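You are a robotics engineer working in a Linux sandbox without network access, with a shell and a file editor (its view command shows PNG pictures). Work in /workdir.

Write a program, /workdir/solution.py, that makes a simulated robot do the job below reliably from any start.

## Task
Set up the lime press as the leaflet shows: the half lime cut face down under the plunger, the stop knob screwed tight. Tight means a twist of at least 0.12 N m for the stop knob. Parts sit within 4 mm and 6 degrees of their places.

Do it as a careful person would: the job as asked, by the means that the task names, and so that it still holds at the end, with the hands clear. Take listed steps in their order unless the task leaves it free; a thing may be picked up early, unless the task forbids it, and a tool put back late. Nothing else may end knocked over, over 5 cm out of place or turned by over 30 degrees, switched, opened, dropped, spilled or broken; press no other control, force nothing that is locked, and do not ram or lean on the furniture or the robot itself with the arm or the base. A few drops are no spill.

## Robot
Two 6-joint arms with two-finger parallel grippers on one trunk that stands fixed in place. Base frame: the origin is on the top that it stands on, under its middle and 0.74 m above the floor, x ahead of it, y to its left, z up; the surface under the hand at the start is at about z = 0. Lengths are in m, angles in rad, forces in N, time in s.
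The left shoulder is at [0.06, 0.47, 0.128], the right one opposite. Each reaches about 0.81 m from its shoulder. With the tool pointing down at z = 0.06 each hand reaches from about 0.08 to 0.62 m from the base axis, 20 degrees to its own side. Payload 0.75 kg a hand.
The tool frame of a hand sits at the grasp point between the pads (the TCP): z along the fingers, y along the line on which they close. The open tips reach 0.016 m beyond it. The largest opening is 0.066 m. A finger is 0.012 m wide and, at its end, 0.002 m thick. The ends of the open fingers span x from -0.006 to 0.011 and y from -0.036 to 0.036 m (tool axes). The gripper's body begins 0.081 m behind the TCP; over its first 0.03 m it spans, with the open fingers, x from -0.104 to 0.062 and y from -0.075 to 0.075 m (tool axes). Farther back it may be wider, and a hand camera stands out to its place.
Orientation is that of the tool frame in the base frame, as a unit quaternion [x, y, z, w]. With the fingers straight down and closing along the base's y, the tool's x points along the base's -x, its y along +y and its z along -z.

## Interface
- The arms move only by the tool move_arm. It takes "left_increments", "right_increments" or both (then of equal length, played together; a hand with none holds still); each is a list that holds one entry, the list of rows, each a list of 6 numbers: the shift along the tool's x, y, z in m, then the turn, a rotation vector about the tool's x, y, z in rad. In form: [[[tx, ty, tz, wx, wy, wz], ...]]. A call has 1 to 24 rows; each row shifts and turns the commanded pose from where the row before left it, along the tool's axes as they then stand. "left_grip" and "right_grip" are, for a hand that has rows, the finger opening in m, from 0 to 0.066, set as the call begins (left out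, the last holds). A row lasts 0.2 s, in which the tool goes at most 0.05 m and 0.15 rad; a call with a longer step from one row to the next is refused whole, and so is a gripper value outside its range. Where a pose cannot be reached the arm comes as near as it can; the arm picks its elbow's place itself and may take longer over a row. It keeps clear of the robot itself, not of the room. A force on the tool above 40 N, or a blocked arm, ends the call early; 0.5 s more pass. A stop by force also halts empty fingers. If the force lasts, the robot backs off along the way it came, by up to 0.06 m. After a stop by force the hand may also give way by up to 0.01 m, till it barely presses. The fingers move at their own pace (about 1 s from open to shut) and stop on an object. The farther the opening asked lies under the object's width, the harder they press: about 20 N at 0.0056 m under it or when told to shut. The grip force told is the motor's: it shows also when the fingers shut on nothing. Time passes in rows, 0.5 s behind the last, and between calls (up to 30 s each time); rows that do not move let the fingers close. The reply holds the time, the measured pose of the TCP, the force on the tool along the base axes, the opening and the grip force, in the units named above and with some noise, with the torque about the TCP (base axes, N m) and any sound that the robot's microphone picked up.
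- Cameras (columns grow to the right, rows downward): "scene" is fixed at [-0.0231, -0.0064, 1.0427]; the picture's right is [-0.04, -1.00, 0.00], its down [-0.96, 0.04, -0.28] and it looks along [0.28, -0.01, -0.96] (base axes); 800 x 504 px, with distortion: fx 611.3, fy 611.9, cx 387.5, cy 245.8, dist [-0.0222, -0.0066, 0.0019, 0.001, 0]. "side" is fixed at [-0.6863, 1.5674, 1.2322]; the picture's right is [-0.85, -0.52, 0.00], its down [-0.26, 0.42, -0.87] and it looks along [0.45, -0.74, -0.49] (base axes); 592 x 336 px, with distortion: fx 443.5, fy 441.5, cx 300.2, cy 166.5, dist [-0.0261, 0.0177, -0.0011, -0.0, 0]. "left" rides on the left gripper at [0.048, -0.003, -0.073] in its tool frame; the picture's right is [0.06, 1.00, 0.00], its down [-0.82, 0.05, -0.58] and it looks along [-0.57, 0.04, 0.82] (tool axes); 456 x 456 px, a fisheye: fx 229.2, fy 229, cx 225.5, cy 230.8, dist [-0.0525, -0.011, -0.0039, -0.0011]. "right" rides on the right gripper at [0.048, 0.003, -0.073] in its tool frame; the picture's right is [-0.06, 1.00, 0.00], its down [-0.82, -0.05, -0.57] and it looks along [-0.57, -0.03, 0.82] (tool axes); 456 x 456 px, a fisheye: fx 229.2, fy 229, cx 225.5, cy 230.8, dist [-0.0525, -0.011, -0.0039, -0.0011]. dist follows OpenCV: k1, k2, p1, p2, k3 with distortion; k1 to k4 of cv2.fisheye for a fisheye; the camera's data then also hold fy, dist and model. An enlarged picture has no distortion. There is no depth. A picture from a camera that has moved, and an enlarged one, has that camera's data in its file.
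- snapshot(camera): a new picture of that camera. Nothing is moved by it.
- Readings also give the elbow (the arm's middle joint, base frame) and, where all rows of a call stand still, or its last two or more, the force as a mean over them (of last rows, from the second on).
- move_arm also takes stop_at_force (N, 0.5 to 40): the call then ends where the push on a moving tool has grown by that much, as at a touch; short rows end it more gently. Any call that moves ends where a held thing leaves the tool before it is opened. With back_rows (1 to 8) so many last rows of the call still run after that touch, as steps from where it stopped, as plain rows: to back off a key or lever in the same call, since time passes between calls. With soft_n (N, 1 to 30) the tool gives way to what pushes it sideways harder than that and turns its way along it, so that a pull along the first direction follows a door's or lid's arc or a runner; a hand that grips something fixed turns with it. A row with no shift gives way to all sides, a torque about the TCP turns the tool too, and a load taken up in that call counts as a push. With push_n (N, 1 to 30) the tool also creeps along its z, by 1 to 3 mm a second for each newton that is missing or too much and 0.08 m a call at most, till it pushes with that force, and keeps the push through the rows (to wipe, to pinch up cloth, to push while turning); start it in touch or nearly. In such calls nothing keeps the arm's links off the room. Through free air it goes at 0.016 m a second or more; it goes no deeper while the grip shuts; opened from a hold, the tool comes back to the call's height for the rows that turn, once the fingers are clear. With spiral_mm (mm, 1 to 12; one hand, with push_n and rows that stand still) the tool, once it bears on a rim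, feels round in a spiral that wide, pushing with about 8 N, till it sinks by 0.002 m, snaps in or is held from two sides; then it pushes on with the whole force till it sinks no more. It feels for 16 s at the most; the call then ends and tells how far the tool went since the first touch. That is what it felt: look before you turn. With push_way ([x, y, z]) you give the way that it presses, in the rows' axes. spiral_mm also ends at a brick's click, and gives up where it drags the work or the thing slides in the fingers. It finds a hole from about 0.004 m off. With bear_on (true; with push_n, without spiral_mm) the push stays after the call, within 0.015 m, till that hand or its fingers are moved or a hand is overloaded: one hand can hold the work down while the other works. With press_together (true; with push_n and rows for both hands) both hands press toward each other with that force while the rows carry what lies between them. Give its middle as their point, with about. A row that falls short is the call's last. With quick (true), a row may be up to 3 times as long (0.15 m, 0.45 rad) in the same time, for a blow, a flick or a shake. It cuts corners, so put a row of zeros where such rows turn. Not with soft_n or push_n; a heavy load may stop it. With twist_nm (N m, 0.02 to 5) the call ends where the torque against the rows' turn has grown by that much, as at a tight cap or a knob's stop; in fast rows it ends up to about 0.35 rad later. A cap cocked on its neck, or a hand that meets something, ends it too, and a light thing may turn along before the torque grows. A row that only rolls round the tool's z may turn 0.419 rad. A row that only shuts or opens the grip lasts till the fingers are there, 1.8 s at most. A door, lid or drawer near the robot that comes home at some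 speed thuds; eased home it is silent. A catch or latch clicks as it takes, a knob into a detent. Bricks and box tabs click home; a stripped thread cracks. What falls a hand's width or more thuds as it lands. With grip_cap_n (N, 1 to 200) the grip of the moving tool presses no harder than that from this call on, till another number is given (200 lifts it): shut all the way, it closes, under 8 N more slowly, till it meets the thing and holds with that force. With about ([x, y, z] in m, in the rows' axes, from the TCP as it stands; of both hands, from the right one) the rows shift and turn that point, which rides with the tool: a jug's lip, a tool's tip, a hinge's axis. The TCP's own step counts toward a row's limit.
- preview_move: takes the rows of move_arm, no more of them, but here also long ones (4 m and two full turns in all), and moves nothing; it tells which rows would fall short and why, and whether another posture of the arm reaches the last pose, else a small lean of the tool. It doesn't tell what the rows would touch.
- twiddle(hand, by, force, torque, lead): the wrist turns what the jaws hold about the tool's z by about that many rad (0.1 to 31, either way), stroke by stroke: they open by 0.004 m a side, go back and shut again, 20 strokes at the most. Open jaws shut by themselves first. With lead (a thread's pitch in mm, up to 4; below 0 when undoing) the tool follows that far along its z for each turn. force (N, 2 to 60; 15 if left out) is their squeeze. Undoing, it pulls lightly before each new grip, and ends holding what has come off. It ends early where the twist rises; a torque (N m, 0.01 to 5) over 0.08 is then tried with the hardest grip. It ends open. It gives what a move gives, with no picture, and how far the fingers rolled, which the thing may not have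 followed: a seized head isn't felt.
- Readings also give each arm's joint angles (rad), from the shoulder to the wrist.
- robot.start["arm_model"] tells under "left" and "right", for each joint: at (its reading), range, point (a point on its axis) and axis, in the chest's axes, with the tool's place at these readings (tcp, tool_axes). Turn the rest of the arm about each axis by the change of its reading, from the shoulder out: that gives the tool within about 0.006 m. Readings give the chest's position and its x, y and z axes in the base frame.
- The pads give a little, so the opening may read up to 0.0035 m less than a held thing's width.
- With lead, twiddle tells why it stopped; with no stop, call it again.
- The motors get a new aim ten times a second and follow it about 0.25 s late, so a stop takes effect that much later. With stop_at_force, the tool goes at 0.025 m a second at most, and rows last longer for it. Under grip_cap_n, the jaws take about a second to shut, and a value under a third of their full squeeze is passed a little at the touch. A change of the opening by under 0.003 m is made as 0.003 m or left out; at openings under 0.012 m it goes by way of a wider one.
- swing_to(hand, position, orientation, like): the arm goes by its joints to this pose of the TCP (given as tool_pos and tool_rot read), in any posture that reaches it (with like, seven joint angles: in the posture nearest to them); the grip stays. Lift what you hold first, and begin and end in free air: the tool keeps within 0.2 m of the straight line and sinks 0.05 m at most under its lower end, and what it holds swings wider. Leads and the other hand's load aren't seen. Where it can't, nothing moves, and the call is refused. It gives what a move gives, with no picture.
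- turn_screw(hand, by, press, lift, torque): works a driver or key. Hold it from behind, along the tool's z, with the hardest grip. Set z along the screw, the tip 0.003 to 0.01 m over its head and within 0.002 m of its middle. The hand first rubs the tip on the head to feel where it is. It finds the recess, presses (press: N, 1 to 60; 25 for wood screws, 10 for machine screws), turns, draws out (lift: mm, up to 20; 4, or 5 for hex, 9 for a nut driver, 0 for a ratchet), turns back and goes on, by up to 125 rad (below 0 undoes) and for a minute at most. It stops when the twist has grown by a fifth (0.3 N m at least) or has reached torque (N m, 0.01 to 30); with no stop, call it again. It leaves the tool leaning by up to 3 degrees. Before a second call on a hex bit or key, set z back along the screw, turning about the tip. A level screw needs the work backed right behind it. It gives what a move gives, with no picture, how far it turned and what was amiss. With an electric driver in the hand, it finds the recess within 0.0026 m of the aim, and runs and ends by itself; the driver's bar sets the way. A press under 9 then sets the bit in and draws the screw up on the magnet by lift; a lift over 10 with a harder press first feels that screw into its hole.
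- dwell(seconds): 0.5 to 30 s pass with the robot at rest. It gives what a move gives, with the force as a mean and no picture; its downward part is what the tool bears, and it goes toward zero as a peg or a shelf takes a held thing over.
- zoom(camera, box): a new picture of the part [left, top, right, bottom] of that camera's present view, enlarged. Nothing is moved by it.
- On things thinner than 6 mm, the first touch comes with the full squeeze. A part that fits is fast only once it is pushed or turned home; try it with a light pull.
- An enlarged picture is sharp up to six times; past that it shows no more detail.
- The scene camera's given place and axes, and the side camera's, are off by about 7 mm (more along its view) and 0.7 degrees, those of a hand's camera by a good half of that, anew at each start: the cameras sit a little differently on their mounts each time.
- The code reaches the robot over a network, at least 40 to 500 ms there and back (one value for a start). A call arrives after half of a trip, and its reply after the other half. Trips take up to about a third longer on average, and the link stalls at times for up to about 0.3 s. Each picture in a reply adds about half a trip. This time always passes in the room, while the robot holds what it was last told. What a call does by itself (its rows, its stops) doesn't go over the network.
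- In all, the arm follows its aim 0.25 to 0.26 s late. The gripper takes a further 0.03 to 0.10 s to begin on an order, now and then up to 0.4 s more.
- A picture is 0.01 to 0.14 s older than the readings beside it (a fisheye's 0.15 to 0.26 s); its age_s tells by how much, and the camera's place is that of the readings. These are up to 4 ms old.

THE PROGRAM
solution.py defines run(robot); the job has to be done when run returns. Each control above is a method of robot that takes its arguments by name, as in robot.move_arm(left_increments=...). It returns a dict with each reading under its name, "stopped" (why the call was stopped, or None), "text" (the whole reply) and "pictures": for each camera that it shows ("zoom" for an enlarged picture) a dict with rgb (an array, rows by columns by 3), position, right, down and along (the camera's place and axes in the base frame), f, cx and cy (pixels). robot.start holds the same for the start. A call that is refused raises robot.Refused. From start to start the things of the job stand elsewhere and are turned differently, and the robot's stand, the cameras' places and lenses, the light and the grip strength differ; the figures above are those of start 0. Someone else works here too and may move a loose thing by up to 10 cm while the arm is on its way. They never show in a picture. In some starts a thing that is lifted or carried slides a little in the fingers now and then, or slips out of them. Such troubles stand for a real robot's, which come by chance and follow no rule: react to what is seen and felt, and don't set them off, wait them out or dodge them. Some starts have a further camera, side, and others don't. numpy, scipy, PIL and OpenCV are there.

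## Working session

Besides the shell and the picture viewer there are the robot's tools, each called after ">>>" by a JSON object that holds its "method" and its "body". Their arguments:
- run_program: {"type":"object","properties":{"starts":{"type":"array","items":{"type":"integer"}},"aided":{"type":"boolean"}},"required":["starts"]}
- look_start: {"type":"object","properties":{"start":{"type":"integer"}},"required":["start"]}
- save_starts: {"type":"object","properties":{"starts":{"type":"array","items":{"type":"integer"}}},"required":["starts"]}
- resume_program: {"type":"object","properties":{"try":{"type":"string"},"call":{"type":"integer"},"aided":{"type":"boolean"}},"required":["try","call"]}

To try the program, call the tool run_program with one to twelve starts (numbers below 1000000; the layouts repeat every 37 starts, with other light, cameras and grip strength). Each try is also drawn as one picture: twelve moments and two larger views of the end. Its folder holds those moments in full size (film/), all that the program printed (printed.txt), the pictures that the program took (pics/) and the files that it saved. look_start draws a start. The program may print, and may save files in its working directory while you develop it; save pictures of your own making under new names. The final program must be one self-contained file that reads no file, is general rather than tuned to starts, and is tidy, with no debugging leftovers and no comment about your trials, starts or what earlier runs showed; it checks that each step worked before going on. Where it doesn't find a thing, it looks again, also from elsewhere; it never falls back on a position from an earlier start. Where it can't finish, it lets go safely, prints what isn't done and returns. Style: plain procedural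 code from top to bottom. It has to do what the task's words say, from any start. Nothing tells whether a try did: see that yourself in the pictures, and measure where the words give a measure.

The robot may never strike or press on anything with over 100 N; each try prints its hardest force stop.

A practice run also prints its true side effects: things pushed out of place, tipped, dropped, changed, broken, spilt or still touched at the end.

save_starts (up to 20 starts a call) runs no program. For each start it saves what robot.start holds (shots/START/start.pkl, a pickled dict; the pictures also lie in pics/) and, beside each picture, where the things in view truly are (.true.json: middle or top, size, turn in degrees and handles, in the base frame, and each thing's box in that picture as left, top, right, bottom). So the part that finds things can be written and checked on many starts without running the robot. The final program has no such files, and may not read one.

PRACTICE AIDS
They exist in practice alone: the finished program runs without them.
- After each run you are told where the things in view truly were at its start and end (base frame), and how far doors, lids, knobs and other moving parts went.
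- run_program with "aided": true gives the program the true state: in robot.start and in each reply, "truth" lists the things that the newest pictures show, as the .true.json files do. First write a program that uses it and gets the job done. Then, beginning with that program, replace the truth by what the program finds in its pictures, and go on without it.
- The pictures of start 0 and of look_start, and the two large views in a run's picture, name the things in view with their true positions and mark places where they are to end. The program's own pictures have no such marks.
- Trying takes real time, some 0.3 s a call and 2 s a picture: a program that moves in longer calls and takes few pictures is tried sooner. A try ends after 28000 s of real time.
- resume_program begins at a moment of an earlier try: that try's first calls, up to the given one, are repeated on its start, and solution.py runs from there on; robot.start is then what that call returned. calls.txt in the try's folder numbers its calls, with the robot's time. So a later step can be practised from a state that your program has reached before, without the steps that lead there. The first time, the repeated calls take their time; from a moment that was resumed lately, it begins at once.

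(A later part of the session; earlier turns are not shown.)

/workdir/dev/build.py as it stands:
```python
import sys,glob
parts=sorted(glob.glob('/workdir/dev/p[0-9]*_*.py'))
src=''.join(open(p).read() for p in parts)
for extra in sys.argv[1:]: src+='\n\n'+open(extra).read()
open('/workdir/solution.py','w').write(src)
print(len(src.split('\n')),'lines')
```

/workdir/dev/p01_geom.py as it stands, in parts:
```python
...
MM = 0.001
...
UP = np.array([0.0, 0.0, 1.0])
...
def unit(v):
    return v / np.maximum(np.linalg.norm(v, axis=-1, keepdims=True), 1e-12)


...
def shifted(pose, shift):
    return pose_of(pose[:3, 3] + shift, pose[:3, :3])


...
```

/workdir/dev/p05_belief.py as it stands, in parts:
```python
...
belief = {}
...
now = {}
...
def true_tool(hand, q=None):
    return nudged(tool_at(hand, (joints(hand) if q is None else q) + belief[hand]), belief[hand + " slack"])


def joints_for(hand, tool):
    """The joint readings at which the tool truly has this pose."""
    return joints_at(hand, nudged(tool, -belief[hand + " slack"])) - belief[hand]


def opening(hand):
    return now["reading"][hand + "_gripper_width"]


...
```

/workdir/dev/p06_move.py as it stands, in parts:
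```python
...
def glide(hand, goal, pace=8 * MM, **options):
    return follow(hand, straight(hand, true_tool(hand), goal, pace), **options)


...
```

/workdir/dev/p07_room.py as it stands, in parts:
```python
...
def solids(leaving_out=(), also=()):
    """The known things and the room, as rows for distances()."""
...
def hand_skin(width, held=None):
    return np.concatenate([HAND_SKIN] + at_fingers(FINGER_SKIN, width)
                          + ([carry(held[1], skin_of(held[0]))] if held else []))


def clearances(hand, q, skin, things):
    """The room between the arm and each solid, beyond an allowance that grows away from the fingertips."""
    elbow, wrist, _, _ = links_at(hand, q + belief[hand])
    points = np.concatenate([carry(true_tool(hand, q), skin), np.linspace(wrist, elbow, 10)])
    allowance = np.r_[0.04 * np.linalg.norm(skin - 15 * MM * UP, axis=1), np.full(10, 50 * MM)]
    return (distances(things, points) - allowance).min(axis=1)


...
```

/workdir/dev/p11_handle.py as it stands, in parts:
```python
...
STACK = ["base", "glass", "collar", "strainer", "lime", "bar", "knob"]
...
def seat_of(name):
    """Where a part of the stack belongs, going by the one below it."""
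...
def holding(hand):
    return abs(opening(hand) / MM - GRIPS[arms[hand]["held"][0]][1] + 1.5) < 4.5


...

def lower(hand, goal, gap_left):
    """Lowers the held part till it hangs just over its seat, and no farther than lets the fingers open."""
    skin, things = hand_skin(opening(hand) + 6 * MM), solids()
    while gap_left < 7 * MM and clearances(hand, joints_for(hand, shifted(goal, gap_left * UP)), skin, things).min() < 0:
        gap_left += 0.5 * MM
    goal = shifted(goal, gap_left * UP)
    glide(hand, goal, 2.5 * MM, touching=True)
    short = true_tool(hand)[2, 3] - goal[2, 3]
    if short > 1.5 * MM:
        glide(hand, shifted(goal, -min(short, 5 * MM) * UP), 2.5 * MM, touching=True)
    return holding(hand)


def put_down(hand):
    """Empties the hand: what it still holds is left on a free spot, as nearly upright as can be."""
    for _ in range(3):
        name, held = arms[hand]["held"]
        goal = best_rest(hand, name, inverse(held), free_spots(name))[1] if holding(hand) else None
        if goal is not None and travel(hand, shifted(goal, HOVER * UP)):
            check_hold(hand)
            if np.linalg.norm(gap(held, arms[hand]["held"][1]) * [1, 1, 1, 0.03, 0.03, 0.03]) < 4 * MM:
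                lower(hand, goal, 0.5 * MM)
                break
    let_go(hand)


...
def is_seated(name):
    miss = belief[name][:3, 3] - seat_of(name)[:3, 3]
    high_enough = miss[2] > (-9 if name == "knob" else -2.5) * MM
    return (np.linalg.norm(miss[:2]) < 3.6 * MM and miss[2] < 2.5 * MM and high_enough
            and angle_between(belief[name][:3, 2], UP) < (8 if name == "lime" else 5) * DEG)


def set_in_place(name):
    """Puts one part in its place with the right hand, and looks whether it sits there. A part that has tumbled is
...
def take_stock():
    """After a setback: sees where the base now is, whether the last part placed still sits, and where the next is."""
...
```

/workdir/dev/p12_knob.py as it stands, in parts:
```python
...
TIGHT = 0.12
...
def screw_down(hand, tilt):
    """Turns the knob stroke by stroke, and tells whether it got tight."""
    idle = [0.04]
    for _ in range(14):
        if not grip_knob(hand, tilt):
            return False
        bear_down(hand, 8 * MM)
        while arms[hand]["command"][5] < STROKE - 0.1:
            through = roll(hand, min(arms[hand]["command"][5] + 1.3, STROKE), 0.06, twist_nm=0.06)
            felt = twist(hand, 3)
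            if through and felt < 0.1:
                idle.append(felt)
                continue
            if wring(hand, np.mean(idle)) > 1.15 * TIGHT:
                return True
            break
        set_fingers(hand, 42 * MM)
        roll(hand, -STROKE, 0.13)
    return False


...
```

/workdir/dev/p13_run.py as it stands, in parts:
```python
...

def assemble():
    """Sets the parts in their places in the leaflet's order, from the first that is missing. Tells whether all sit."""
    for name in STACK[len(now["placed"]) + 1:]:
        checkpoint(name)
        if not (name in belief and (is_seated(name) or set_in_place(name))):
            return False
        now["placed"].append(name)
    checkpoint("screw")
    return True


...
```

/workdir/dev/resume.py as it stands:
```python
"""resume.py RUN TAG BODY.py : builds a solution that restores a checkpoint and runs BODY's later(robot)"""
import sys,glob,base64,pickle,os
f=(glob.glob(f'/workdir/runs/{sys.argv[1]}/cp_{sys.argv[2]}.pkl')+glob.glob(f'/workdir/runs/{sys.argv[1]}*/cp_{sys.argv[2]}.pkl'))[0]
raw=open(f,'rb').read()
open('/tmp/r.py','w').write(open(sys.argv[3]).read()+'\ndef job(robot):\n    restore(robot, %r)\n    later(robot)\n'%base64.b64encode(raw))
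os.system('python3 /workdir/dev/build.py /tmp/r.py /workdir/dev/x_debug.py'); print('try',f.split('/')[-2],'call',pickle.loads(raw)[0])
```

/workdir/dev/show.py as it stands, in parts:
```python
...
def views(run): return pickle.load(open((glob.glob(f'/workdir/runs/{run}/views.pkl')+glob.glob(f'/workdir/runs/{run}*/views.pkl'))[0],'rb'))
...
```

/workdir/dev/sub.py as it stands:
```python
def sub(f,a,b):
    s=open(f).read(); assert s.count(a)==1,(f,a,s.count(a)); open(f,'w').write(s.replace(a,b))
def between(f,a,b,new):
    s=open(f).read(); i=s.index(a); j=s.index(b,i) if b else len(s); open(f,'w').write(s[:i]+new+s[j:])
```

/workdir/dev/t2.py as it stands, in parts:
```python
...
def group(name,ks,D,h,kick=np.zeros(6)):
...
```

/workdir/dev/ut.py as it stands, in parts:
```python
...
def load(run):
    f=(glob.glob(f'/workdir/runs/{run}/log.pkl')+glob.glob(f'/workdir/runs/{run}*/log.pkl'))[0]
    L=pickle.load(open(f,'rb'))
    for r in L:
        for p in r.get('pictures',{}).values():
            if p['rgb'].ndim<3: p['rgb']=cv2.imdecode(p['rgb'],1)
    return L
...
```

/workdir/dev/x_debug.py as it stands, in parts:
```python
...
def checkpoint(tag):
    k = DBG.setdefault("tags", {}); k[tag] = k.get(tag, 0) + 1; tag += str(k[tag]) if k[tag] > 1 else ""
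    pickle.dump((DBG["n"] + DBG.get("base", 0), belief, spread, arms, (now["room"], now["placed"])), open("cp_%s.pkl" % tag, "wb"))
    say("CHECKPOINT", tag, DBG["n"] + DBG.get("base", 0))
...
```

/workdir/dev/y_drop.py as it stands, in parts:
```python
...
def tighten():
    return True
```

```bash
cd /workdir/runs && for d in 029* 030* 031* 032*; do [ -f $d/debug.txt ] && python3 - $d <<'E'
import sys,re
L=open(sys.argv[1]+'/debug.txt').read().split('\n'); tip=None; nm=None
out=[]
for i,l in enumerate(L):
    m=re.search(r'look_at_held right True tip in part (\[.*?\]) tilt (\S+)',l)
    if m: tip=(float(m.group(1).strip('[]').split()[2]),m.group(2))
    m=re.search(r' bring right (\w+)',l)
    if m: nm=m.group(1); k=i
    m=re.search(r' lower right True miss (\[.*?\])',l)
    if m and nm and i-k<5:
        z=-float(m.group(1).strip('[]').split()[2]); out.append('%s %.1f%s'%(nm[:3],z,(' tip %.1f t%s'%tip if nm=='lime' else '')))
print(sys.argv[1],' | '.join(out))
E
done
```

```text
029_start1 
029_start11 
029_start2 
029_start30 
029_start5 
029_start6 
029_start7 
029_start8 
030_start2 
030_start30 
030_start5 
031_start1 gla 0.2 | col 0.6 | str 1.1 | lim 5.4 tip 2.2 t9.7 | bar 2.1
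031_start11 gla 0.3 | col 0.3 | str 0.8 | lim 6.3 tip 0.7 t4.9 | bar 1.5
031_start2 gla 3.0 | col -0.3 | str 2.2 | lim 2.3 tip 3.3 t4.9 | bar 1.0
031_start30 gla 0.6 | col 0.4 | str 1.8 | lim 2.9 tip 7.3 t34.4 | bar 1.6
031_start5 gla 0.2 | col 1.4 | str 1.2 | lim 5.1 tip 0.8 t0.1 | bar 1.2
031_start9 gla 1.2 | col 0.5 | str 0.9 | lim 6.0 tip 2.6 t10.0 | bar 1.1
032_start10 gla -0.3 | col 0.7 | str 0.6 | lim 4.1 tip 7.2 t44.7 | bar 2.1
032_start12 gla 0.1 | col 0.9 | str 2.0
032_start16 gla 0.8 | col 1.9 | str 1.0 | lim 7.3 tip 0.6 t9.9 | bar 2.2
```

```bash
cd /workdir/dev && python3 - <<'E'
from sub import *
between('p11_handle.py','def lower(','def put_down(','''def lower(hand, goal, gap_left):
    """Lowers the held part till it hangs just over its seat, and no farther than lets the fingers open."""
    skin, things = hand_skin(opening(hand) + 6 * MM), solids()

    def is_tight(tool):
        return clearances(hand, joints_for(hand, tool), skin, things).min() < 0.8 * MM

    while gap_left < 7 * MM and is_tight(shifted(goal, gap_left * UP)):
        gap_left += 0.5 * MM
    goal = shifted(goal, gap_left * UP)
    glide(hand, goal, 2.5 * MM, touching=True)
    short = true_tool(hand)[2, 3] - goal[2, 3]
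    if short > 1.5 * MM:
        glide(hand, shifted(goal, -min(short, 5 * MM) * UP), 2.5 * MM, touching=True)
    for _ in range(3):
        if true_tool(hand)[2, 3] < goal[2, 3] - 0.8 * MM and is_tight(true_tool(hand)):
            glide(hand, shifted(goal, 1 * MM * UP), 1.5 * MM)
    return holding(hand)


''')
E
cat > y.py <<'E'
def later(robot):
    for _ in range(5):
        take_stock()
        if assemble() and tighten(): break
E
python3 resume.py 032_start16 knob2 y.py
```

```text
1822 lines
try 032_start16 call 414
```

>>> {"method": "resume_program", "body": {"try": "032_start16", "call": 414, "aided": true}}

```text
start 16: the program ran to its end; ended at 1896 s after 357 calls; force stops 0; side effects: none; picture: runs/034_start16/film.png
truly, at the start (base frame, m): lime press base middle [0.268, -0.04, 0.092], turned 111.0 degrees; juice glass middle [0.491, -0.383, 0.03], turned 166.0 degrees; drip collar middle [0.467, -0.305, 0.012], turned 89.0 degrees; pip strainer middle [0.356, -0.401, 0.019], turned 166.0 degrees; half lime middle [0.217, -0.214, 0.02], turned 69.0 degrees; plunger bar middle [0.198, -0.4, 0.032], turned -91.0 degrees; stop knob middle [0.344, -0.326, 0.024], turned 155.0 degrees; press board middle [0.335, -0.3, 0.005], turned -90.0 degrees
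truly, at the end (base frame, m): lime press base middle [0.267, -0.039, 0.092], turned 111.0 degrees; juice glass middle [0.268, -0.039, 0.048], turned -131.0 degrees; drip collar middle [0.268, -0.038, 0.082], turned 155.0 degrees; pip strainer middle [0.269, -0.039, 0.095], turned -159.0 degrees; half lime middle [0.268, -0.038, 0.112], turned 8.0 degrees; plunger bar middle [0.268, -0.039, 0.157], turned 111.0 degrees; stop knob middle [0.244, 0.021, 0.186], turned 170.0 degrees; press board middle [0.335, -0.3, 0.005], turned -90.0 degrees
```

```bash
cd /workdir/dev && ./D 034_start16 | head -30; ./L 034_start16 | tail -12
```

```text
1142.3 is_seated bar True miss [0.9 -0.5 -0.1] tilt 0.4 
1163.1 study knob True tilt 69 / 69 
1167.3 best_grip knob cost 1.20 tilt 55 az -190 
1195.3 best_grip knob cost 1.12 tilt 55 az -190 
1226.4 pick knob True 
1240.8 lower True at [403.7 -305.2 35.7] 
1264.9 is_seated bar True miss [0.7 -0.5 -0.1] tilt 0.3 
1286.1 study knob True tilt 1 / 0 
1312.2 pick knob True 
1337.6 is_seated knob True miss [-0.4 0. -0.5] tilt 0.2 
1836.2 STOPPED move_arm stopped in row 4 (left hand): the torque grew by the amount asked;
1142.3 c6 is_seated bar True miss [ 0.9 -0.5 -0.1] tilt 0.4 
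1163.1 CHECKPOINT knob 429
1244.7 c37 set_in_place knob False  (40s)
1264.9 c43 is_seated bar True miss [ 0.7 -0.5 -0.1] tilt 0.3 
1286.1 CHECKPOINT knob2 466
1337.6 c83 is_seated knob True miss [-0.4  0.  -0.5] tilt 0.2 
1337.6 CHECKPOINT screw 497
1337.6 c83 screwing_plan  left 0 
1836.2 STOPPED move_arm stopped in row 4 (left hand): the torque grew by the amount asked
1882.2 c351 wring left  0.207 q5 -0.91 lag 0.038 tool [243.3  21.5 204. ] 
```

```bash
cd /workdir/dev && python3 - <<'E'
from sub import *
sub('p13_run.py','        checkpoint(name)\n','')
sub('p13_run.py','    checkpoint("screw")\n','')
sub('p12_knob.py','''    """Turns the knob stroke by stroke, and tells whether it got tight."""''','''    """Turns the knob stroke by stroke, and tells whether it got tight at the foot of the thread."""''')
sub('p12_knob.py','''> 1.15 * TIGHT:
                return True''','''> 1.15 * TIGHT:
                return belief["knob"][2, 3] < seat_of("knob")[2, 3] - 3 * MM''')
open('x_debug.py','a').write('''def assemble():
    for name in STACK[len(now["placed"]) + 1:]:
        checkpoint(name)
        if not (name in belief and (is_seated(name) or set_in_place(name))):
            return False
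        now["placed"].append(name)
    checkpoint("screw")
    return True
''')
E
python3 build.py x_debug.py; grep -h grip_knob /workdir/runs/03[14]*/debug.txt | awk '{print $7}' | tr '\n' ' '
```

```text
1818 lines
177.2 176.3 175.7 175.1 174.5 173.9 173.5 173.0 177.3 176.6 176.1 175.3 174.6 174.1 173.5 173.0 176.5 176.0 175.1 174.7 174.1 173.5 173.4 172.5 177.3 176.7 175.8 175.3 174.3 173.8 173.2 172.8 177.1 176.3 175.5 174.9 174.2 173.8 173.4 172.8 177.1 176.4 175.5 175.0 174.2 173.6 173.2 172.7 177.6 175.8 175.4 174.8 174.0 173.7 173.0 172.4 
```

>>> {"method": "run_program", "body": {"starts": [50,51,52,54,55,56,57,58,59,60,61,62], "aided": true}}

```text
start 50: the program ran to its end; ended at 935 s after 461 calls; force stops 0; side effects: none; picture: runs/035_start50/film.png
truly, at the start (base frame, m): lime press base middle [0.256, 0.008, 0.092], turned -117.0 degrees; juice glass middle [0.355, -0.388, 0.04], turned 90.0 degrees; drip collar middle [0.27, -0.3, 0.021], turned 90.0 degrees; pip strainer middle [0.234, -0.472, 0.009], turned 126.0 degrees; half lime middle [0.182, -0.23, 0.013], turned 179.0 degrees; plunger bar middle [0.473, -0.387, 0.032], turned -107.0 degrees; stop knob middle [0.357, -0.31, 0.024], turned -45.0 degrees; press board middle [0.335, -0.3, 0.005], turned -90.0 degrees
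truly, at the end (base frame, m): lime press base middle [0.255, 0.008, 0.092], turned -117.0 degrees; juice glass middle [0.256, 0.008, 0.048], turned -26.0 degrees; drip collar middle [0.257, 0.008, 0.082], turned 128.0 degrees; pip strainer middle [0.257, 0.008, 0.095], turned -148.0 degrees; half lime middle [0.257, 0.009, 0.112], turned -153.0 degrees; plunger bar middle [0.255, 0.008, 0.157], turned 63.0 degrees; stop knob middle [0.225, -0.05, 0.186], turned 30.0 degrees; press board middle [0.335, -0.3, 0.005], turned -90.0 degrees

start 51: the program ran to its end; ended at 1028 s after 478 calls; force stops 0; side effects: none; picture: runs/035_start51/film.png
truly, at the start (base frame, m): lime press base middle [0.256, -0.002, 0.092], turned -76.0 degrees; juice glass middle [0.13, -0.166, 0.03], turned -53.0 degrees; drip collar middle [0.465, -0.287, 0.011], turned 36.0 degrees; pip strainer middle [0.259, -0.421, 0.009], turned 22.0 degrees; half lime middle [0.268, -0.166, 0.023], turned 169.0 degrees; plunger bar middle [0.375, -0.314, 0.042], turned 88.0 degrees; stop knob middle [0.302, -0.229, 0.024], turned 120.0 degrees; press board middle [0.285, -0.25, 0.005], turned -90.0 degrees; lime press leaflet middle [0.536, 0.091, 0.133], turned -82.0 degrees
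truly, at the end (base frame, m): lime press base middle [0.256, -0.003, 0.092], turned -77.0 degrees; juice glass middle [0.256, -0.003, 0.048], turned -22.0 degrees; drip collar middle [0.257, -0.003, 0.082], turned 110.0 degrees; pip strainer middle [0.258, -0.002, 0.095], turned 91.0 degrees; half lime middle [0.259, -0.003, 0.112], turned 171.0 degrees; plunger bar middle [0.256, -0.003, 0.157], turned 103.0 degrees; stop knob middle [0.271, -0.066, 0.186], turned 94.0 degrees; press board middle [0.285, -0.25, 0.005], turned -90.0 degrees

start 52: the program ran to its end; ended at 991 s after 478 calls; force stops 0; side effects: none; picture: runs/035_start52/film.png
truly, at the start (base frame, m): lime press base middle [0.252, 0.041, 0.092], turned -6.0 degrees; juice glass middle [0.398, 0.02, 0.03], turned 25.0 degrees; drip collar middle [0.244, -0.364, 0.021], turned 2.0 degrees; pip strainer middle [0.213, -0.135, 0.019], turned -50.0 degrees; half lime middle [0.379, -0.122, 0.023], turned 47.0 degrees; plunger bar middle [0.496, -0.29, 0.032], turned -95.0 degrees; stop knob middle [0.309, -0.22, 0.024], turned -78.0 degrees; press board middle [0.3, -0.231, 0.005], turned -76.0 degrees; lime press leaflet middle [0.575, 0.104, 0.133], turned -84.0 degrees
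truly, at the end (base frame, m): lime press base middle [0.255, 0.046, 0.092], turned -2.0 degrees; juice glass middle [0.254, 0.046, 0.048], turned 54.0 degrees; drip collar middle [0.253, 0.047, 0.082], turned 71.0 degrees; pip strainer middle [0.252, 0.047, 0.095], turned -34.0 degrees; half lime middle [0.253, 0.047, 0.112], turned 140.0 degrees; plunger bar middle [0.256, 0.046, 0.157], turned 178.0 degrees; stop knob middle [0.32, 0.044, 0.186], turned -35.0 degrees; press board middle [0.301, -0.231, 0.005], turned -76.0 degrees

start 54: the program ran to its end; ended at 933 s after 465 calls; force stops 0; side effects: none; picture: runs/035_start54/film.png
truly, at the start (base frame, m): lime press base middle [0.168, 0.065, 0.092], turned -95.0 degrees; juice glass middle [0.384, -0.167, 0.03], turned -172.0 degrees; drip collar middle [0.164, -0.104, 0.021], turned -2.0 degrees; pip strainer middle [0.134, -0.272, 0.019], turned 94.0 degrees; half lime middle [0.302, -0.001, 0.013], turned -53.0 degrees; plunger bar middle [0.314, -0.318, 0.042], turned -151.0 degrees; stop knob middle [0.202, -0.226, 0.024], turned 55.0 degrees; lime press leaflet middle [0.499, 0.166, 0.133], turned -89.0 degrees; press board middle [0.226, -0.219, 0.005], turned -92.0 degrees
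truly, at the end (base frame, m): lime press base middle [0.168, 0.064, 0.092], turned -95.0 degrees; juice glass middle [0.169, 0.063, 0.048], turned 130.0 degrees; drip collar middle [0.169, 0.062, 0.082], turned 8.0 degrees; pip strainer middle [0.17, 0.061, 0.095], turned -146.0 degrees; half lime middle [0.17, 0.061, 0.112], turned -23.0 degrees; plunger bar middle [0.168, 0.064, 0.157], turned -95.0 degrees; stop knob middle [0.163, 0.0, 0.186], turned 7.0 degrees; press board middle [0.226, -0.219, 0.005], turned -92.0 degrees; lime press leaflet middle [0.499, 0.166, 0.133], turned -89.0 degrees

start 55: the program ran to its end; ended at 1259 s after 529 calls; force stops 0; side effects: none; picture: runs/035_start55/film.png
truly, at the start (base frame, m): lime press base middle [0.235, 0.07, 0.092], turned -90.0 degrees; juice glass middle [0.204, -0.305, 0.04], turned -78.0 degrees; drip collar middle [0.193, -0.136, 0.021], turned 153.0 degrees; pip strainer middle [0.119, -0.016, 0.009], turned 70.0 degrees; half lime middle [0.339, 0.024, 0.013], turned -154.0 degrees; plunger bar middle [0.341, -0.215, 0.042], turned -102.0 degrees; stop knob middle [0.241, -0.243, 0.024], turned 77.0 degrees; lime press leaflet middle [0.52, 0.139, 0.133], turned -97.0 degrees; press board middle [0.236, -0.213, 0.005], turned -92.0 degrees
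truly, at the end (base frame, m): lime press base middle [0.234, 0.071, 0.092], turned -91.0 degrees; juice glass middle [0.234, 0.071, 0.048], turned 139.0 degrees; drip collar middle [0.234, 0.071, 0.082], turned 164.0 degrees; pip strainer middle [0.233, 0.07, 0.095], turned 52.0 degrees; half lime middle [0.234, 0.07, 0.112], turned 145.0 degrees; plunger bar middle [0.234, 0.071, 0.157], turned -91.0 degrees; stop knob middle [0.233, 0.006, 0.186], turned 27.0 degrees; press board middle [0.236, -0.213, 0.005], turned -92.0 degrees

start 56: the program ran to its end; ended at 1109 s after 513 calls; force stops 0; side effects: none; picture: runs/035_start56/film.png
truly, at the start (base frame, m): lime press base middle [0.317, 0.008, 0.092], turned 166.0 degrees; juice glass middle [0.496, -0.296, 0.03], turned 82.0 degrees; drip collar middle [0.221, -0.452, 0.017], turned -27.0 degrees; pip strainer middle [0.247, -0.136, 0.009], turned -40.0 degrees; half lime middle [0.496, -0.366, 0.013], turned -13.0 degrees; plunger bar middle [0.398, -0.294, 0.042], turned 84.0 degrees; stop knob middle [0.31, -0.262, 0.024], turned -132.0 degrees; lime press leaflet middle [0.604, 0.034, 0.133], turned -88.0 degrees; press board middle [0.318, -0.306, 0.005], turned -89.0 degrees
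truly, at the end (base frame, m): lime press base middle [0.316, 0.008, 0.092], turned 165.0 degrees; juice glass middle [0.317, 0.008, 0.048], turned 118.0 degrees; drip collar middle [0.318, 0.007, 0.082], turned 179.0 degrees; pip strainer middle [0.318, 0.007, 0.095], turned -114.0 degrees; half lime middle [0.318, 0.007, 0.112], turned -37.0 degrees; plunger bar middle [0.317, 0.008, 0.157], turned -14.0 degrees; stop knob middle [0.253, 0.025, 0.186], turned -73.0 degrees; press board middle [0.318, -0.306, 0.005], turned -89.0 degrees

start 57: the program ran to its end; ended at 1165 s after 499 calls; force stops 0; side effects: none; picture: runs/035_start57/film.png
truly, at the start (base frame, m): lime press base middle [0.147, 0.092, 0.092], turned -7.0 degrees; juice glass middle [0.112, -0.167, 0.04], turned -169.0 degrees; drip collar middle [0.124, -0.298, 0.017], turned -41.0 degrees; pip strainer middle [0.308, -0.064, 0.016], turned -62.0 degrees; half lime middle [0.288, 0.028, 0.013], turned 70.0 degrees; plunger bar middle [0.267, -0.322, 0.042], turned 89.0 degrees; stop knob middle [0.233, -0.193, 0.024], turned -175.0 degrees; lime press leaflet middle [0.489, 0.15, 0.133], turned -90.0 degrees; press board middle [0.225, -0.208, 0.005], turned -75.0 degrees
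truly, at the end (base frame, m): lime press base middle [0.147, 0.092, 0.092], turned -7.0 degrees; juice glass middle [0.148, 0.091, 0.048], turned 129.0 degrees; drip collar middle [0.148, 0.091, 0.082], turned -160.0 degrees; pip strainer middle [0.148, 0.09, 0.095], turned 22.0 degrees; half lime middle [0.149, 0.091, 0.112], turned 4.0 degrees; plunger bar middle [0.147, 0.091, 0.157], turned -7.0 degrees; stop knob middle [0.211, 0.084, 0.186], turned -64.0 degrees; lime press leaflet middle [0.489, 0.15, 0.133], turned -90.0 degrees; press board middle [0.225, -0.208, 0.005], turned -75.0 degrees

start 58: the program ran to its end; ended at 1235 s after 574 calls; force stops 0; side effects: none; picture: runs/035_start58/film.png
truly, at the start (base frame, m): lime press base middle [0.196, -0.031, 0.092], turned 66.0 degrees; juice glass middle [0.253, -0.469, 0.03], turned -12.0 degrees; drip collar middle [0.377, -0.09, 0.011], turned 120.0 degrees; pip strainer middle [0.452, -0.292, 0.009], turned 54.0 degrees; half lime middle [0.153, -0.305, 0.017], turned -56.0 degrees; plunger bar middle [0.363, -0.28, 0.042], turned -89.0 degrees; stop knob middle [0.291, -0.291, 0.024], turned 49.0 degrees; press board middle [0.285, -0.3, 0.005], turned -90.0 degrees
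truly, at the end (base frame, m): lime press base middle [0.196, -0.03, 0.092], turned 67.0 degrees; juice glass middle [0.196, -0.028, 0.048], turned -105.0 degrees; drip collar middle [0.196, -0.028, 0.082], turned -107.0 degrees; pip strainer middle [0.195, -0.028, 0.095], turned 76.0 degrees; half lime middle [0.195, -0.028, 0.112], turned -81.0 degrees; plunger bar middle [0.197, -0.029, 0.157], turned -113.0 degrees; stop knob middle [0.222, 0.03, 0.186], turned 136.0 degrees; press board middle [0.285, -0.3, 0.005], turned -90.0 degrees

start 59: the program ran to its end; ended at 1057 s after 556 calls; force stops 0; side effects: none; picture: runs/035_start59/film.png
truly, at the start (base frame, m): lime press base middle [0.286, 0.013, 0.092], turned -8.0 degrees; juice glass middle [0.406, -0.111, 0.03], turned -39.0 degrees; drip collar middle [0.347, -0.451, 0.016], turned -43.0 degrees; pip strainer middle [0.176, -0.212, 0.009], turned 83.0 degrees; half lime middle [0.226, -0.306, 0.013], turned 178.0 degrees; plunger bar middle [0.448, -0.289, 0.042], turned -84.0 degrees; stop knob middle [0.37, -0.274, 0.024], turned -84.0 degrees; press board middle [0.361, -0.302, 0.005], turned -89.0 degrees
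truly, at the end (base frame, m): lime press base middle [0.289, 0.001, 0.092], turned -17.0 degrees; juice glass middle [0.29, 0.001, 0.048], turned 34.0 degrees; drip collar middle [0.29, 0.001, 0.082], turned -13.0 degrees; pip strainer middle [0.291, 0.002, 0.095], turned 72.0 degrees; half lime middle [0.29, 0.004, 0.112], turned -169.0 degrees; plunger bar middle [0.29, 0.001, 0.157], turned 163.0 degrees; stop knob middle [0.352, -0.017, 0.186], turned -47.0 degrees; press board middle [0.361, -0.302, 0.005], turned -89.0 degrees

start 60: the program ran to its end; ended at 946 s after 477 calls; force stops 0; side effects: none; picture: runs/035_start60/film.png
truly, at the start (base frame, m): lime press base middle [0.283, 0.088, 0.092], turned -44.0 degrees; juice glass middle [0.279, -0.082, 0.04], turned -86.0 degrees; drip collar middle [0.2, -0.162, 0.017], turned -158.0 degrees; pip strainer middle [0.389, -0.326, 0.017], turned -97.0 degrees; half lime middle [0.218, -0.292, 0.023], turned -22.0 degrees; plunger bar middle [0.502, -0.238, 0.032], turned 102.0 degrees; stop knob middle [0.326, -0.177, 0.024], turned 136.0 degrees; press board middle [0.321, -0.181, 0.005], turned -96.0 degrees; lime press leaflet middle [0.602, 0.168, 0.133], turned -89.0 degrees
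truly, at the end (base frame, m): lime press base middle [0.283, 0.088, 0.092], turned -44.0 degrees; juice glass middle [0.283, 0.09, 0.048], turned -51.0 degrees; drip collar middle [0.284, 0.089, 0.082], turned 74.0 degrees; pip strainer middle [0.284, 0.09, 0.095], turned 39.0 degrees; half lime middle [0.284, 0.088, 0.112], turned 69.0 degrees; plunger bar middle [0.283, 0.088, 0.157], turned 136.0 degrees; stop knob middle [0.33, 0.044, 0.186], turned 176.0 degrees

start 61: the program ran to its end; ended at 1231 s after 587 calls; force stops 0; side effects: none; picture: runs/035_start61/film.png
truly, at the start (base frame, m): lime press base middle [0.199, -0.003, 0.092], turned 45.0 degrees; juice glass middle [0.336, -0.168, 0.04], turned -143.0 degrees; drip collar middle [0.407, -0.304, 0.017], turned -109.0 degrees; pip strainer middle [0.161, -0.338, 0.015], turned -52.0 degrees; half lime middle [0.274, -0.413, 0.013], turned 142.0 degrees; plunger bar middle [0.132, -0.203, 0.032], turned 102.0 degrees; stop knob middle [0.331, -0.289, 0.024], turned -177.0 degrees; press board middle [0.285, -0.25, 0.005], turned -90.0 degrees; lime press leaflet middle [0.532, 0.088, 0.133], turned -96.0 degrees
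truly, at the end (base frame, m): lime press base middle [0.199, -0.002, 0.092], turned 45.0 degrees; juice glass middle [0.199, -0.001, 0.048], turned 7.0 degrees; drip collar middle [0.198, -0.002, 0.082], turned -20.0 degrees; pip strainer middle [0.197, -0.002, 0.095], turned -105.0 degrees; half lime middle [0.197, -0.002, 0.112], turned 129.0 degrees; plunger bar middle [0.2, -0.002, 0.157], turned 45.0 degrees; stop knob middle [0.245, 0.044, 0.186], turned -100.0 degrees; press board middle [0.285, -0.25, 0.005], turned -90.0 degrees

start 62: the program ran to its end; ended at 1052 s after 471 calls; force stops 0; side effects: none; picture: runs/035_start62/film.png
truly, at the start (base frame, m): lime press base middle [0.186, 0.081, 0.092], turned -103.0 degrees; juice glass middle [0.33, -0.284, 0.04], turned -146.0 degrees; drip collar middle [0.346, -0.013, 0.011], turned -84.0 degrees; pip strainer middle [0.151, -0.211, 0.01], turned -40.0 degrees; half lime middle [0.291, -0.361, 0.013], turned 90.0 degrees; plunger bar middle [0.432, -0.151, 0.038], turned -165.0 degrees; stop knob middle [0.324, -0.167, 0.024], turned 89.0 degrees; press board middle [0.285, -0.2, 0.005], turned -90.0 degrees; lime press leaflet middle [0.545, 0.127, 0.133], turned -97.0 degrees
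truly, at the end (base frame, m): lime press base middle [0.186, 0.081, 0.092], turned -103.0 degrees; juice glass middle [0.187, 0.081, 0.048], turned -117.0 degrees; drip collar middle [0.187, 0.082, 0.082], turned 60.0 degrees; pip strainer middle [0.186, 0.082, 0.095], turned -112.0 degrees; half lime middle [0.187, 0.082, 0.112], turned 109.0 degrees; plunger bar middle [0.187, 0.08, 0.157], turned -103.0 degrees; stop knob middle [0.172, 0.017, 0.186], turned 72.0 degrees; press board middle [0.285, -0.2, 0.005], turned -90.0 degrees
```

```bash
cd /workdir/dev && cat > offs.py <<'E'
import sys,glob,pickle,numpy as np,re
np.set_printoptions(precision=1,suppress=True,linewidth=200)
for d in sorted(sum([glob.glob(f'/workdir/runs/{r}*') for r in sys.argv[1:]],[])):
    try: V=pickle.load(open(d+'/views.pkl','rb'))
    except Exception: continue
    T=V[-1]['truth']; b=np.array(T['base']['centre'])[:2]; a=np.radians(T['base']['turn'] if 'turn' in T['base'] else 0)
    prev=b; s=''
    for n in ('glass','collar','strainer','lime','bar'):
        c=np.array(T[n]['centre'])[:2]; s+='%s %.1f(%.1f) '%(n[:3],1000*np.linalg.norm(c-b),1000*np.linalg.norm(c-prev)); prev=c
    L=open(d+'/debug.txt').read()
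    print(d.split('/')[-1],s,'lime-bar %.1f'%(1000*np.linalg.norm(np.array(T['lime']['centre'])[:2]-T['bar']['centre'][:2])),'wring',re.findall(r'wring \w+ +(\S+)',L),'setbacks',L.count('take_stock'))
print(T['glass'],T['base'])
E
python3 offs.py 031 035
```

```text
031_start1 gla 1.0(1.0) col 1.0(0.0) str 1.0(0.0) lim 1.4(1.0) bar 1.0(1.0)  lime-bar 1.0 wring ['0.220'] setbacks 0
031_start11 gla 1.0(1.0) col 1.4(1.0) str 1.0(1.0) lim 1.4(1.0) bar 0.0(1.4)  lime-bar 1.4 wring ['0.205'] setbacks 2
031_start2 gla 1.0(1.0) col 1.0(1.4) str 1.4(1.0) lim 0.0(1.4) bar 1.0(1.0)  lime-bar 1.0 wring ['0.218'] setbacks 2
031_start30 gla 1.4(1.4) col 2.2(1.0) str 3.6(1.4) lim 4.1(1.4) bar 0.0(4.1)  lime-bar 4.1 wring ['0.191'] setbacks 0
031_start5 gla 1.0(1.0) col 2.2(1.4) str 3.0(1.4) lim 4.1(1.4) bar 1.4(5.4)  lime-bar 5.4 wring ['0.209'] setbacks 0
031_start9 gla 1.0(1.0) col 2.0(1.0) str 2.2(1.0) lim 1.4(1.0) bar 1.0(2.2)  lime-bar 2.2 wring ['0.200'] setbacks 0
035_start50 gla 1.4(1.4) col 2.2(1.0) str 2.2(0.0) lim 2.8(1.0) bar 1.0(2.2)  lime-bar 2.2 wring ['0.211'] setbacks 0
035_start51 gla 1.0(1.0) col 1.0(1.4) str 2.0(1.0) lim 3.0(1.0) bar 0.0(3.0)  lime-bar 3.0 wring ['0.196'] setbacks 1
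035_start52 gla 1.0(1.0) col 2.2(1.4) str 3.2(1.0) lim 2.2(1.0) bar 1.0(3.2)  lime-bar 3.2 wring ['0.202'] setbacks 0
035_start54 gla 1.4(1.4) col 2.2(1.0) str 3.6(1.4) lim 3.6(0.0) bar 0.0(3.6)  lime-bar 3.6 wring ['0.216'] setbacks 0
035_start55 gla 0.0(0.0) col 0.0(0.0) str 1.4(1.4) lim 1.4(2.0) bar 0.0(1.4)  lime-bar 1.4 wring ['0.182'] setbacks 2
035_start56 gla 1.0(1.0) col 2.2(1.4) str 2.2(0.0) lim 2.2(0.0) bar 1.0(1.4)  lime-bar 1.4 wring ['0.183'] setbacks 2
035_start57 gla 1.4(1.4) col 1.4(0.0) str 2.2(1.0) lim 2.2(1.4) bar 1.0(2.0)  lime-bar 2.0 wring ['0.193'] setbacks 0
035_start58 gla 2.0(2.0) col 2.0(0.0) str 2.2(1.0) lim 2.2(0.0) bar 1.4(2.2)  lime-bar 2.2 wring ['0.311'] setbacks 3
035_start59 gla 1.4(1.4) col 1.0(1.0) str 2.2(1.4) lim 3.2(2.2) bar 1.0(3.0)  lime-bar 3.0 wring ['0.037', '0.063', '0.172'] setbacks 0
035_start60 gla 2.0(2.0) col 1.4(1.4) str 2.2(1.0) lim 1.0(2.0) bar 0.0(1.0)  lime-bar 1.0 wring ['0.214'] setbacks 0
035_start61 gla 1.0(1.0) col 1.0(1.4) str 2.0(1.0) lim 2.0(0.0) bar 1.0(3.0)  lime-bar 3.0 wring ['0.188'] setbacks 4
035_start62 gla 1.0(1.0) col 1.4(1.0) str 1.0(1.0) lim 1.4(1.0) bar 1.4(2.0)  lime-bar 2.0 wring ['0.195'] setbacks 0
{'name': 'juice glass', 'centre': [0.187, 0.081, 0.048], 'size': [0.052, 0.052, 0.06], 'yaw': -117.0, 'tilt': 0, 'foot_top_z': [0.018, 0.078]} {'name': 'lime press base', 'centre': [0.186, 0.081, 0.092], 'size': [0.175, 0.115, 0.183], 'yaw': -103.0, 'tilt': 0, 'foot_top_z': [0.0, 0.183]}
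```

```bash
cd /workdir/dev && for s in 50 51 52 54 55 56 57 58 59 60 61 62; do echo "== $s $(cat /workdir/runs/035_start$s/printed.txt | head -c 200)"; ./L 035_start$s | grep -vE "CHECKPOINT|is_seated.*True|wring|torque grew|look_at_held|set_in_place|screwing_plan" | cut -c1-100 | head -8; done
```

```text
== 50 
== 51 
 160.2 c71 is_seated strainer False miss [  -4.9 -419.9  -85.1] tilt 0.0 
 185.2 c78 pick strainer False  (4s)
 284.8 c118 is_seated lime False miss [   6.4 -164.5  -88.6] tilt 0.0 
== 52 
 110.2 c52 is_seated collar False miss [  -9.  -404.4  -60.2] tilt 0.1 
 358.5 c160 is_seated knob False miss [  -7.6 -252.6 -168.3] tilt 0.0 
== 54 
 125.7 c59 is_seated collar False miss [  -3.1 -167.8  -60.6] tilt 0.0 
== 55 
 165.7 c62 pick collar False  (4s)
 402.8 c148 pick lime False  (4s)
 584.3 c221 is_seated knob False miss [   7.1 -250.2 -168.3] tilt 0.0 
== 56 
 246.1 c103 pick lime False  (5s)
 300.6 STOPPED move_arm stopped in row 12 (right hand): the held thing left the tool
 307.5 c131 travel False miss [-130.7  348.9   31.7] [ 0.1  0.3 70.6] at [ 452.4 -343.4  104.1] F [-
== 57 
== 58 
 222.6 STOPPED move_arm stopped in row 7 (right hand): the held thing left the tool
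 227.0 c90 travel False miss [-257.9  261.4    0.9] [-0.3 -0.1 47.3] at [ 461.8 -288.6  130.7] F [-1
 413.1 STOPPED move_arm stopped in row 5 (right hand): the held thing left the tool
 416.8 c176 travel False miss [-153.3  217.5  127.5] [  2.   -1.3 -22.3] at [ 356.6 -249.   132.5] F
== 59 
== 60 
  47.0 c26 is_seated glass False miss [  -3.2 -171.7   -7.5] tilt 0.0 
 359.3 c172 is_seated knob False miss [  -1.6 -221.4 -168.3] tilt 0.0 
== 61 
  64.6 c32 pick glass False  (5s)
 128.7 STOPPED move_arm stopped in row 10 (right hand): the held thing left the tool
 133.4 c60 travel False miss [-60.  115.2  -6.1] [0.  0.4 9.3] at [ 264.6 -117.4  104.6] F [-0.2, -0
 481.3 STOPPED move_arm stopped in row 9 (right hand): the held thing left the tool
 484.2 c200 glide False miss [ 0.4 -0.4 -1.7] [-0.  -0.2 -0.7] at [ 272.8 -405.2   55.8] F [-3.1, 0.
 488.2 c202 pick lime False  (5s)
== 62 
```

```bash
cd /workdir/dev && cat > offs2.py <<'E'
from lib import *
import sys,re
np.set_printoptions(precision=2,suppress=True,linewidth=200)
R={n:[] for n in STACK[1:6]}
for d in sorted(sum([glob.glob(f'/workdir/runs/{r}*') for r in sys.argv[1:]],[])):
    try: V=pickle.load(open(d+'/views.pkl','rb'))
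    except Exception: continue
    L=open(d+'/debug.txt').read().split('\n')
    for i,l in enumerate(L):
        m=re.search(r'see_in_place right (\w+) True',l)
        if m and m.group(1) in R and any('let_go' in x for x in L[i-4:i]):
            n=m.group(1); k=int(re.search(r'#(\d+)',L[i-1]).group(1)); v=V[k]; T=v['truth']; below=STACK[STACK.index(n)-1] if n!='bar' else 'base'
            off=(np.array(T[n]['centre'])-T[below]['centre'])[:2]/MM; tool=v['tool']['right']; y=unit(tool[:2,1]); x=np.array([-y[1],y[0]])*np.sign(np.array([-y[1],y[0]])@tool[:2,0])
            est=(v['found'][:2,3]-v['belief'][below][:2,3])/MM
            lo=[x_ for x_ in L[i-14:i] if ' lower ' in x_]; miss=np.array(re.search(r'miss \[(.*?)\]',lo[-1]).group(1).split(),float)[:2] if lo else np.zeros(2)
            offb=(np.array(T[n]['centre'])-T['base']['centre'])[:2]/MM; estb=(v['found'][:2,3]-v['belief']['base'][:2,3])/MM
            R[n].append(np.r_[off,off@x,off@y,np.linalg.norm(off),(est-off)@x,(est-off)@y,-miss,-miss@x,-miss@y,(estb-offb)@x,(estb-offb)@y])
print('          world x,y | tool x,y | norm | est-true tool x,y | arm off world | arm off tool | est-true to base')
for n,r in R.items(): r=np.array(r); print(n,len(r),'\n mean',r.mean(0),'\n std ',r.std(0))
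E
python3 offs2.py 031 035
```

```text
          world x,y | tool x,y | norm | est-true tool x,y | arm off world | arm off tool | est-true to base
glass 18 
 mean [ 0.06 -0.39  0.21 -0.37  0.94 -0.32  0.08  0.15 -0.21 -0.31 -0.18 -0.32  0.08] 
 std  [0.78 0.76 0.8  0.72 0.67 0.5  0.5  0.79 0.5  0.56 0.71 0.5  0.5 ]
collar 18 
 mean [ 0.22  0.11 -0.36 -0.07  0.79  0.16 -0.08  0.24  0.02 -0.17 -0.14  0.01 -0.07] 
 std  [0.79 0.46 0.66 0.57 0.51 0.58 0.47 0.88 0.39 0.64 0.72 0.49 0.42]
strainer 18 
 mean [-0.22  0.11 -0.18  0.2   1.03 -0.07 -0.31 -0.02  0.24 -0.18 -0.03  0.31 -0.13] 
 std  [0.79 0.74 0.78 0.73 0.41 0.65 0.69 0.82 0.75 0.58 0.96 0.31 0.42]
lime 18 
 mean [ 0.06  0.17 -0.02  0.08  1.13 -0.06 -0.31 -0.02  0.03 -0.02  0.07 -0.15 -0.21] 
 std  [0.78 0.96 0.78 0.97 0.53 1.07 1.4  0.66 0.52 0.61 0.57 1.19 0.37]
bar 18 
 mean [ 0.17 -0.06 -0.14 -0.17  0.67  0.    0.08 -0.03 -0.23  0.01 -0.11  0.    0.08] 
 std  [0.6  0.52 0.52 0.59 0.47 0.67 0.57 0.62 0.66 0.63 0.68 0.67 0.57]
```

```bash
cd /workdir/dev && grep -E " twist | wring |STOPPED" /workdir/runs/035_start58/debug.txt | tail -14 | sed -e 's/  */ /g' | cut -c1-110; echo; grep -E " twist | wring |STOPPED|grip_knob|screwing_plan" /workdir/runs/035_start59/debug.txt | sed -e 's/  */ /g' | cut -c1-100 | awk 'NR<16 || /wring|grip_knob|STOPPED/' ; grep -E " twist " /workdir/runs/035_start59/debug.txt | tail -9 | cut -c1-100
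```

```text
1158.4 c502 twist left 0.047 q5 -1.25 lag -0.022 tool [230.1 32.5 198.5] 
1158.4 STOPPED move_arm stopped in row 12 (left hand): the torque grew by the amount asked; the commanded pose
1164.5 c506 twist left -0.126 q5 -0.61 lag 0.004 tool [229.3 32. 198.8] 
1175.4 c515 twist left 0.127 q5 -0.60 lag 0.030 tool [229.2 32.3 198.6] 
1181.0 c521 twist left 0.159 q5 -0.56 lag 0.035 tool [229.3 32.3 198.5] 
1186.4 c527 twist left 0.160 q5 -0.52 lag 0.034 tool [229.3 32.3 198.5] 
1191.8 c533 twist left 0.196 q5 -0.49 lag 0.037 tool [229.3 32.3 198.5] 
1197.2 c539 twist left 0.205 q5 -0.45 lag 0.037 tool [229.3 32.3 198.5] 
1202.6 c545 twist left 0.222 q5 -0.41 lag 0.040 tool [229.3 32.3 198.5] 
1208.0 c551 twist left 0.208 q5 -0.37 lag 0.044 tool [229.3 32.3 198.4] 
1213.4 c557 twist left 0.239 q5 -0.33 lag 0.040 tool [229.3 32.3 198.4] 
1218.7 c563 twist left 0.352 q5 -0.30 lag 0.052 tool [229.3 32.2 198.4] 
1223.0 c568 twist left 0.345 q5 -0.30 lag 0.050 tool [229.3 32.2 198.4] 
1223.0 c568 wring left 0.311 q5 -0.30 lag 0.050 tool [229.3 32.2 198.4] 

 381.7 c183 screwing_plan right 12 
 415.4 c196 grip_knob right True bottom 176.9 base [283.9 14.5] -8.2 
 427.0 c201 twist right 0.067 q5 -1.31 lag 0.006 tool [346.2 2.7 203.8] 
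 435.2 c205 twist right 0.064 q5 -0.01 lag 0.004 tool [347.4 2.1 205.5] 
 446.6 c209 twist right 0.059 q5 1.29 lag 0.006 tool [346.4 2.5 204.3] 
 454.3 c213 twist right 0.040 q5 2.59 lag 0.000 tool [347.2 3.4 204.6] 
 477.5 c223 grip_knob right True bottom 176.0 base [283.6 14.4] -8.3 
 491.8 c228 twist right 0.043 q5 -1.30 lag -0.004 tool [346.7 4.3 200.2] 
 502.8 c232 twist right 0.048 q5 0.00 lag -0.006 tool [348.2 0.9 197.9] 
 512.6 c236 twist right 0.049 q5 1.30 lag -0.007 tool [348. -0.1 195.8] 
 522.7 c240 twist right 0.103 q5 2.60 lag 0.000 tool [348.5 0. 195.5] 
 532.2 c248 twist right 0.069 q5 2.64 lag -0.003 tool [348.7 -0.1 195.4] 
 537.9 c254 twist right 0.099 q5 2.68 lag -0.005 tool [348.7 -0.1 195.3] 
 543.7 c260 twist right 0.105 q5 2.72 lag -0.005 tool [348.8 -0.1 195.2] 
 549.3 c266 twist right 0.100 q5 2.76 lag -0.002 tool [348.8 -0.1 195.1] 
 581.5 c301 wring right 0.037 q5 2.96 lag -0.001 tool [348.8 -0.4 194.4] 
 601.0 c309 grip_knob right True bottom 175.5 base [284. 12.] -9.7 
 665.1 c334 grip_knob right True bottom 174.8 base [284.3 10. ] -11.0 
 769.7 c412 wring right 0.063 q5 2.96 lag -0.011 tool [349.5 -5.3 193.4] 
 793.7 c422 grip_knob right True bottom 174.1 base [284.7 8.3] -12.2 
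 865.6 c449 grip_knob right True bottom 173.8 base [285.3 5.7] -14.1 
 930.2 c476 grip_knob right True bottom 173.1 base [285. 5.2] -14.9 
 992.3 c503 grip_knob right True bottom 172.5 base [285.1 4.8] -15.2 
1002.7 STOPPED move_arm stopped in row 6 (right hand): the torque grew by the amount asked; the comm
1044.8 c550 wring right 0.172 q5 -0.78 lag 0.035 tool [347.5 -15.4 195.8] 
 968.6 c493 twist right  0.063 q5 2.63 lag -0.037 tool [346.8 -13.3 200.9] 
1002.7 c508 twist right  0.071 q5 -1.24 lag -0.050 tool [347.7 -14.1 197.1] 
1007.3 c512 twist right  -0.096 q5 -0.95 lag 0.002 tool [347.8 -15.4 196.4] 
1018.1 c521 twist right  0.151 q5 -0.93 lag 0.029 tool [347.7 -15.5 196.1] 
1023.8 c527 twist right  0.200 q5 -0.90 lag 0.038 tool [347.6 -15.5 196. ] 
1029.3 c533 twist right  0.198 q5 -0.86 lag 0.036 tool [347.6 -15.5 195.9] 
1035.0 c539 twist right  0.225 q5 -0.82 lag 0.039 tool [347.6 -15.5 195.8] 
1040.6 c545 twist right  0.266 q5 -0.78 lag 0.041 tool [347.5 -15.5 195.8] 
1044.8 c550 twist right  0.196 q5 -0.78 lag 0.035 tool [347.5 -15.4 195.8] 
```

```bash
cd /workdir/runs && ls -ld --time-style=full-iso 033* 034* 035*/debug.txt | awk '{print $6,$7,$9}' | cut -c1-19,30-; ls -l --time-style=full-iso ../solution.py; du -sh /workdir/runs; df -h /workdir | tail -1; nproc; uptime
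```

```text
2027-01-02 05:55:36 033_start12
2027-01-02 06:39:38 034_start16
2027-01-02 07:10:51 035_start50/debug.txt
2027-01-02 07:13:26 035_start51/debug.txt
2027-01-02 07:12:32 035_start52/debug.txt
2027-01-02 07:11:50 035_start54/debug.txt
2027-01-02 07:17:58 035_start55/debug.txt
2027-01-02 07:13:45 035_start56/debug.txt
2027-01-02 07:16:02 035_start57/debug.txt
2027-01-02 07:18:25 035_start58/debug.txt
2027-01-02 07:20:27 035_start59/debug.txt
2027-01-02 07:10:38 035_start60/debug.txt
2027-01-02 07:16:47 035_start61/debug.txt
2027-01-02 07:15:42 035_start62/debug.txt
-rw-r--r-- 1 agent agent 87779 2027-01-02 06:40:10.659400172 +0000 ../solution.py
3.5G	/workdir/runs
/dev/vda        252G  5.1G   77G   7% /
2
 10:31:29 up 14:11,  0 users,  load average: 0.15, 0.06, 0.02
```

```bash
cd /workdir/dev && ./D 035_start56 240 480 | head -20; echo; ./D 035_start58 200 600 | head -20; echo; ./D 035_start61 0 640 | head -24
```

```text
 246.1 pick lime False 
 260.9 is_seated strainer True miss [0.1 -0.1 -0.8] tilt 1.2 
 277.0 study lime True tilt 3 / 0 
 300.6 pick lime True 
 300.6 STOPPED move_arm stopped in row 12 (right hand): the held thing left the tool; the 
 326.3 is_seated strainer True miss [0. -0.3 -0.8] tilt 1.3 
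 344.6 study lime True tilt 2 / 0 
 377.5 pick lime True 
 398.0 lower True at [321.8 6.4 122.9] 
 402.1 is_seated lime True miss [0.4 0.2 0.6] tilt 0.2 
 430.1 pick bar True 
 470.4 lower True at [317.5 6.6 184.6] 
 474.5 is_seated bar True miss [0.8 -0.5 0.6] tilt 0.4 

 222.6 pick strainer True 
 222.6 STOPPED move_arm stopped in row 7 (right hand): the held thing left the tool; the c
 252.4 is_seated collar True miss [0.8 -0.3 -0.2] tilt 0.6 
 273.6 study strainer True tilt 1 / 0 
 298.9 pick strainer True 
 321.5 lower True at [208.8 -27.8 108.3] 
 325.4 is_seated strainer True miss [-0.4 1.9 0.6] tilt 0.4 
 360.9 pick lime True 
 381.1 lower True at [209.1 -29.7 121.3] 
 385.0 is_seated lime True miss [-0.2 0.1 1.4] tilt 1.2 
 413.1 pick bar True 
 413.1 STOPPED move_arm stopped in row 5 (right hand): the held thing left the tool; the c
 438.9 is_seated lime True miss [-0.2 0.8 0.5] tilt 0.1 
 462.2 study bar True tilt 104 / 106 
 467.6 best_grip bar cost 3.12 tilt 75 az 8 
 485.2 best_grip bar cost 3.11 tilt 75 az 9 
 504.0 pick bar True 
 524.5 lower True at [537.1 -472.7 54.3] 
 552.5 is_seated lime True miss [-0.3 0.8 0.5] tilt 0.2 
 574.4 study bar True tilt 1 / 0 

 64.6 pick glass False 
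 106.2 study glass True tilt 0 / 0 
 128.7 pick glass True 
 128.7 STOPPED move_arm stopped in row 10 (right hand): the held thing left the tool; the 
 177.4 study glass True tilt 90 / 90 
 182.7 best_grip glass cost 5.35 tilt 90 az -1 
 199.6 best_grip glass cost 4.81 tilt 90 az -2 
 221.7 pick glass True 
 242.6 lower True at [259. -179.3 59.1] 
 289.3 study glass True tilt 0 / 0 
 313.2 pick glass True 
 326.7 lower True at [203.7 0.4 74.1] 
 330.6 is_seated glass True miss [-1.1 -0.2 -0.3] tilt 0.4 
 374.1 pick collar True 
 395.7 lower True at [198.3 5.3 92.4] 
 399.7 is_seated collar True miss [-1.3 0.5 0.1] tilt 0.3 
 430.6 pick strainer True 
 449.9 lower True at [201.2 2. 110.7] 
 453.9 is_seated strainer True miss [0.3 -0.1 0.2] tilt 0.2 
 481.3 STOPPED move_arm stopped in row 9 (right hand): the held thing left the tool; the c
 488.2 pick lime False 
 506.8 is_seated strainer True miss [0.7 0. -0.4] tilt 0.2 
 526.0 study lime True tilt 4 / 0 
 549.7 pick lime True 
```

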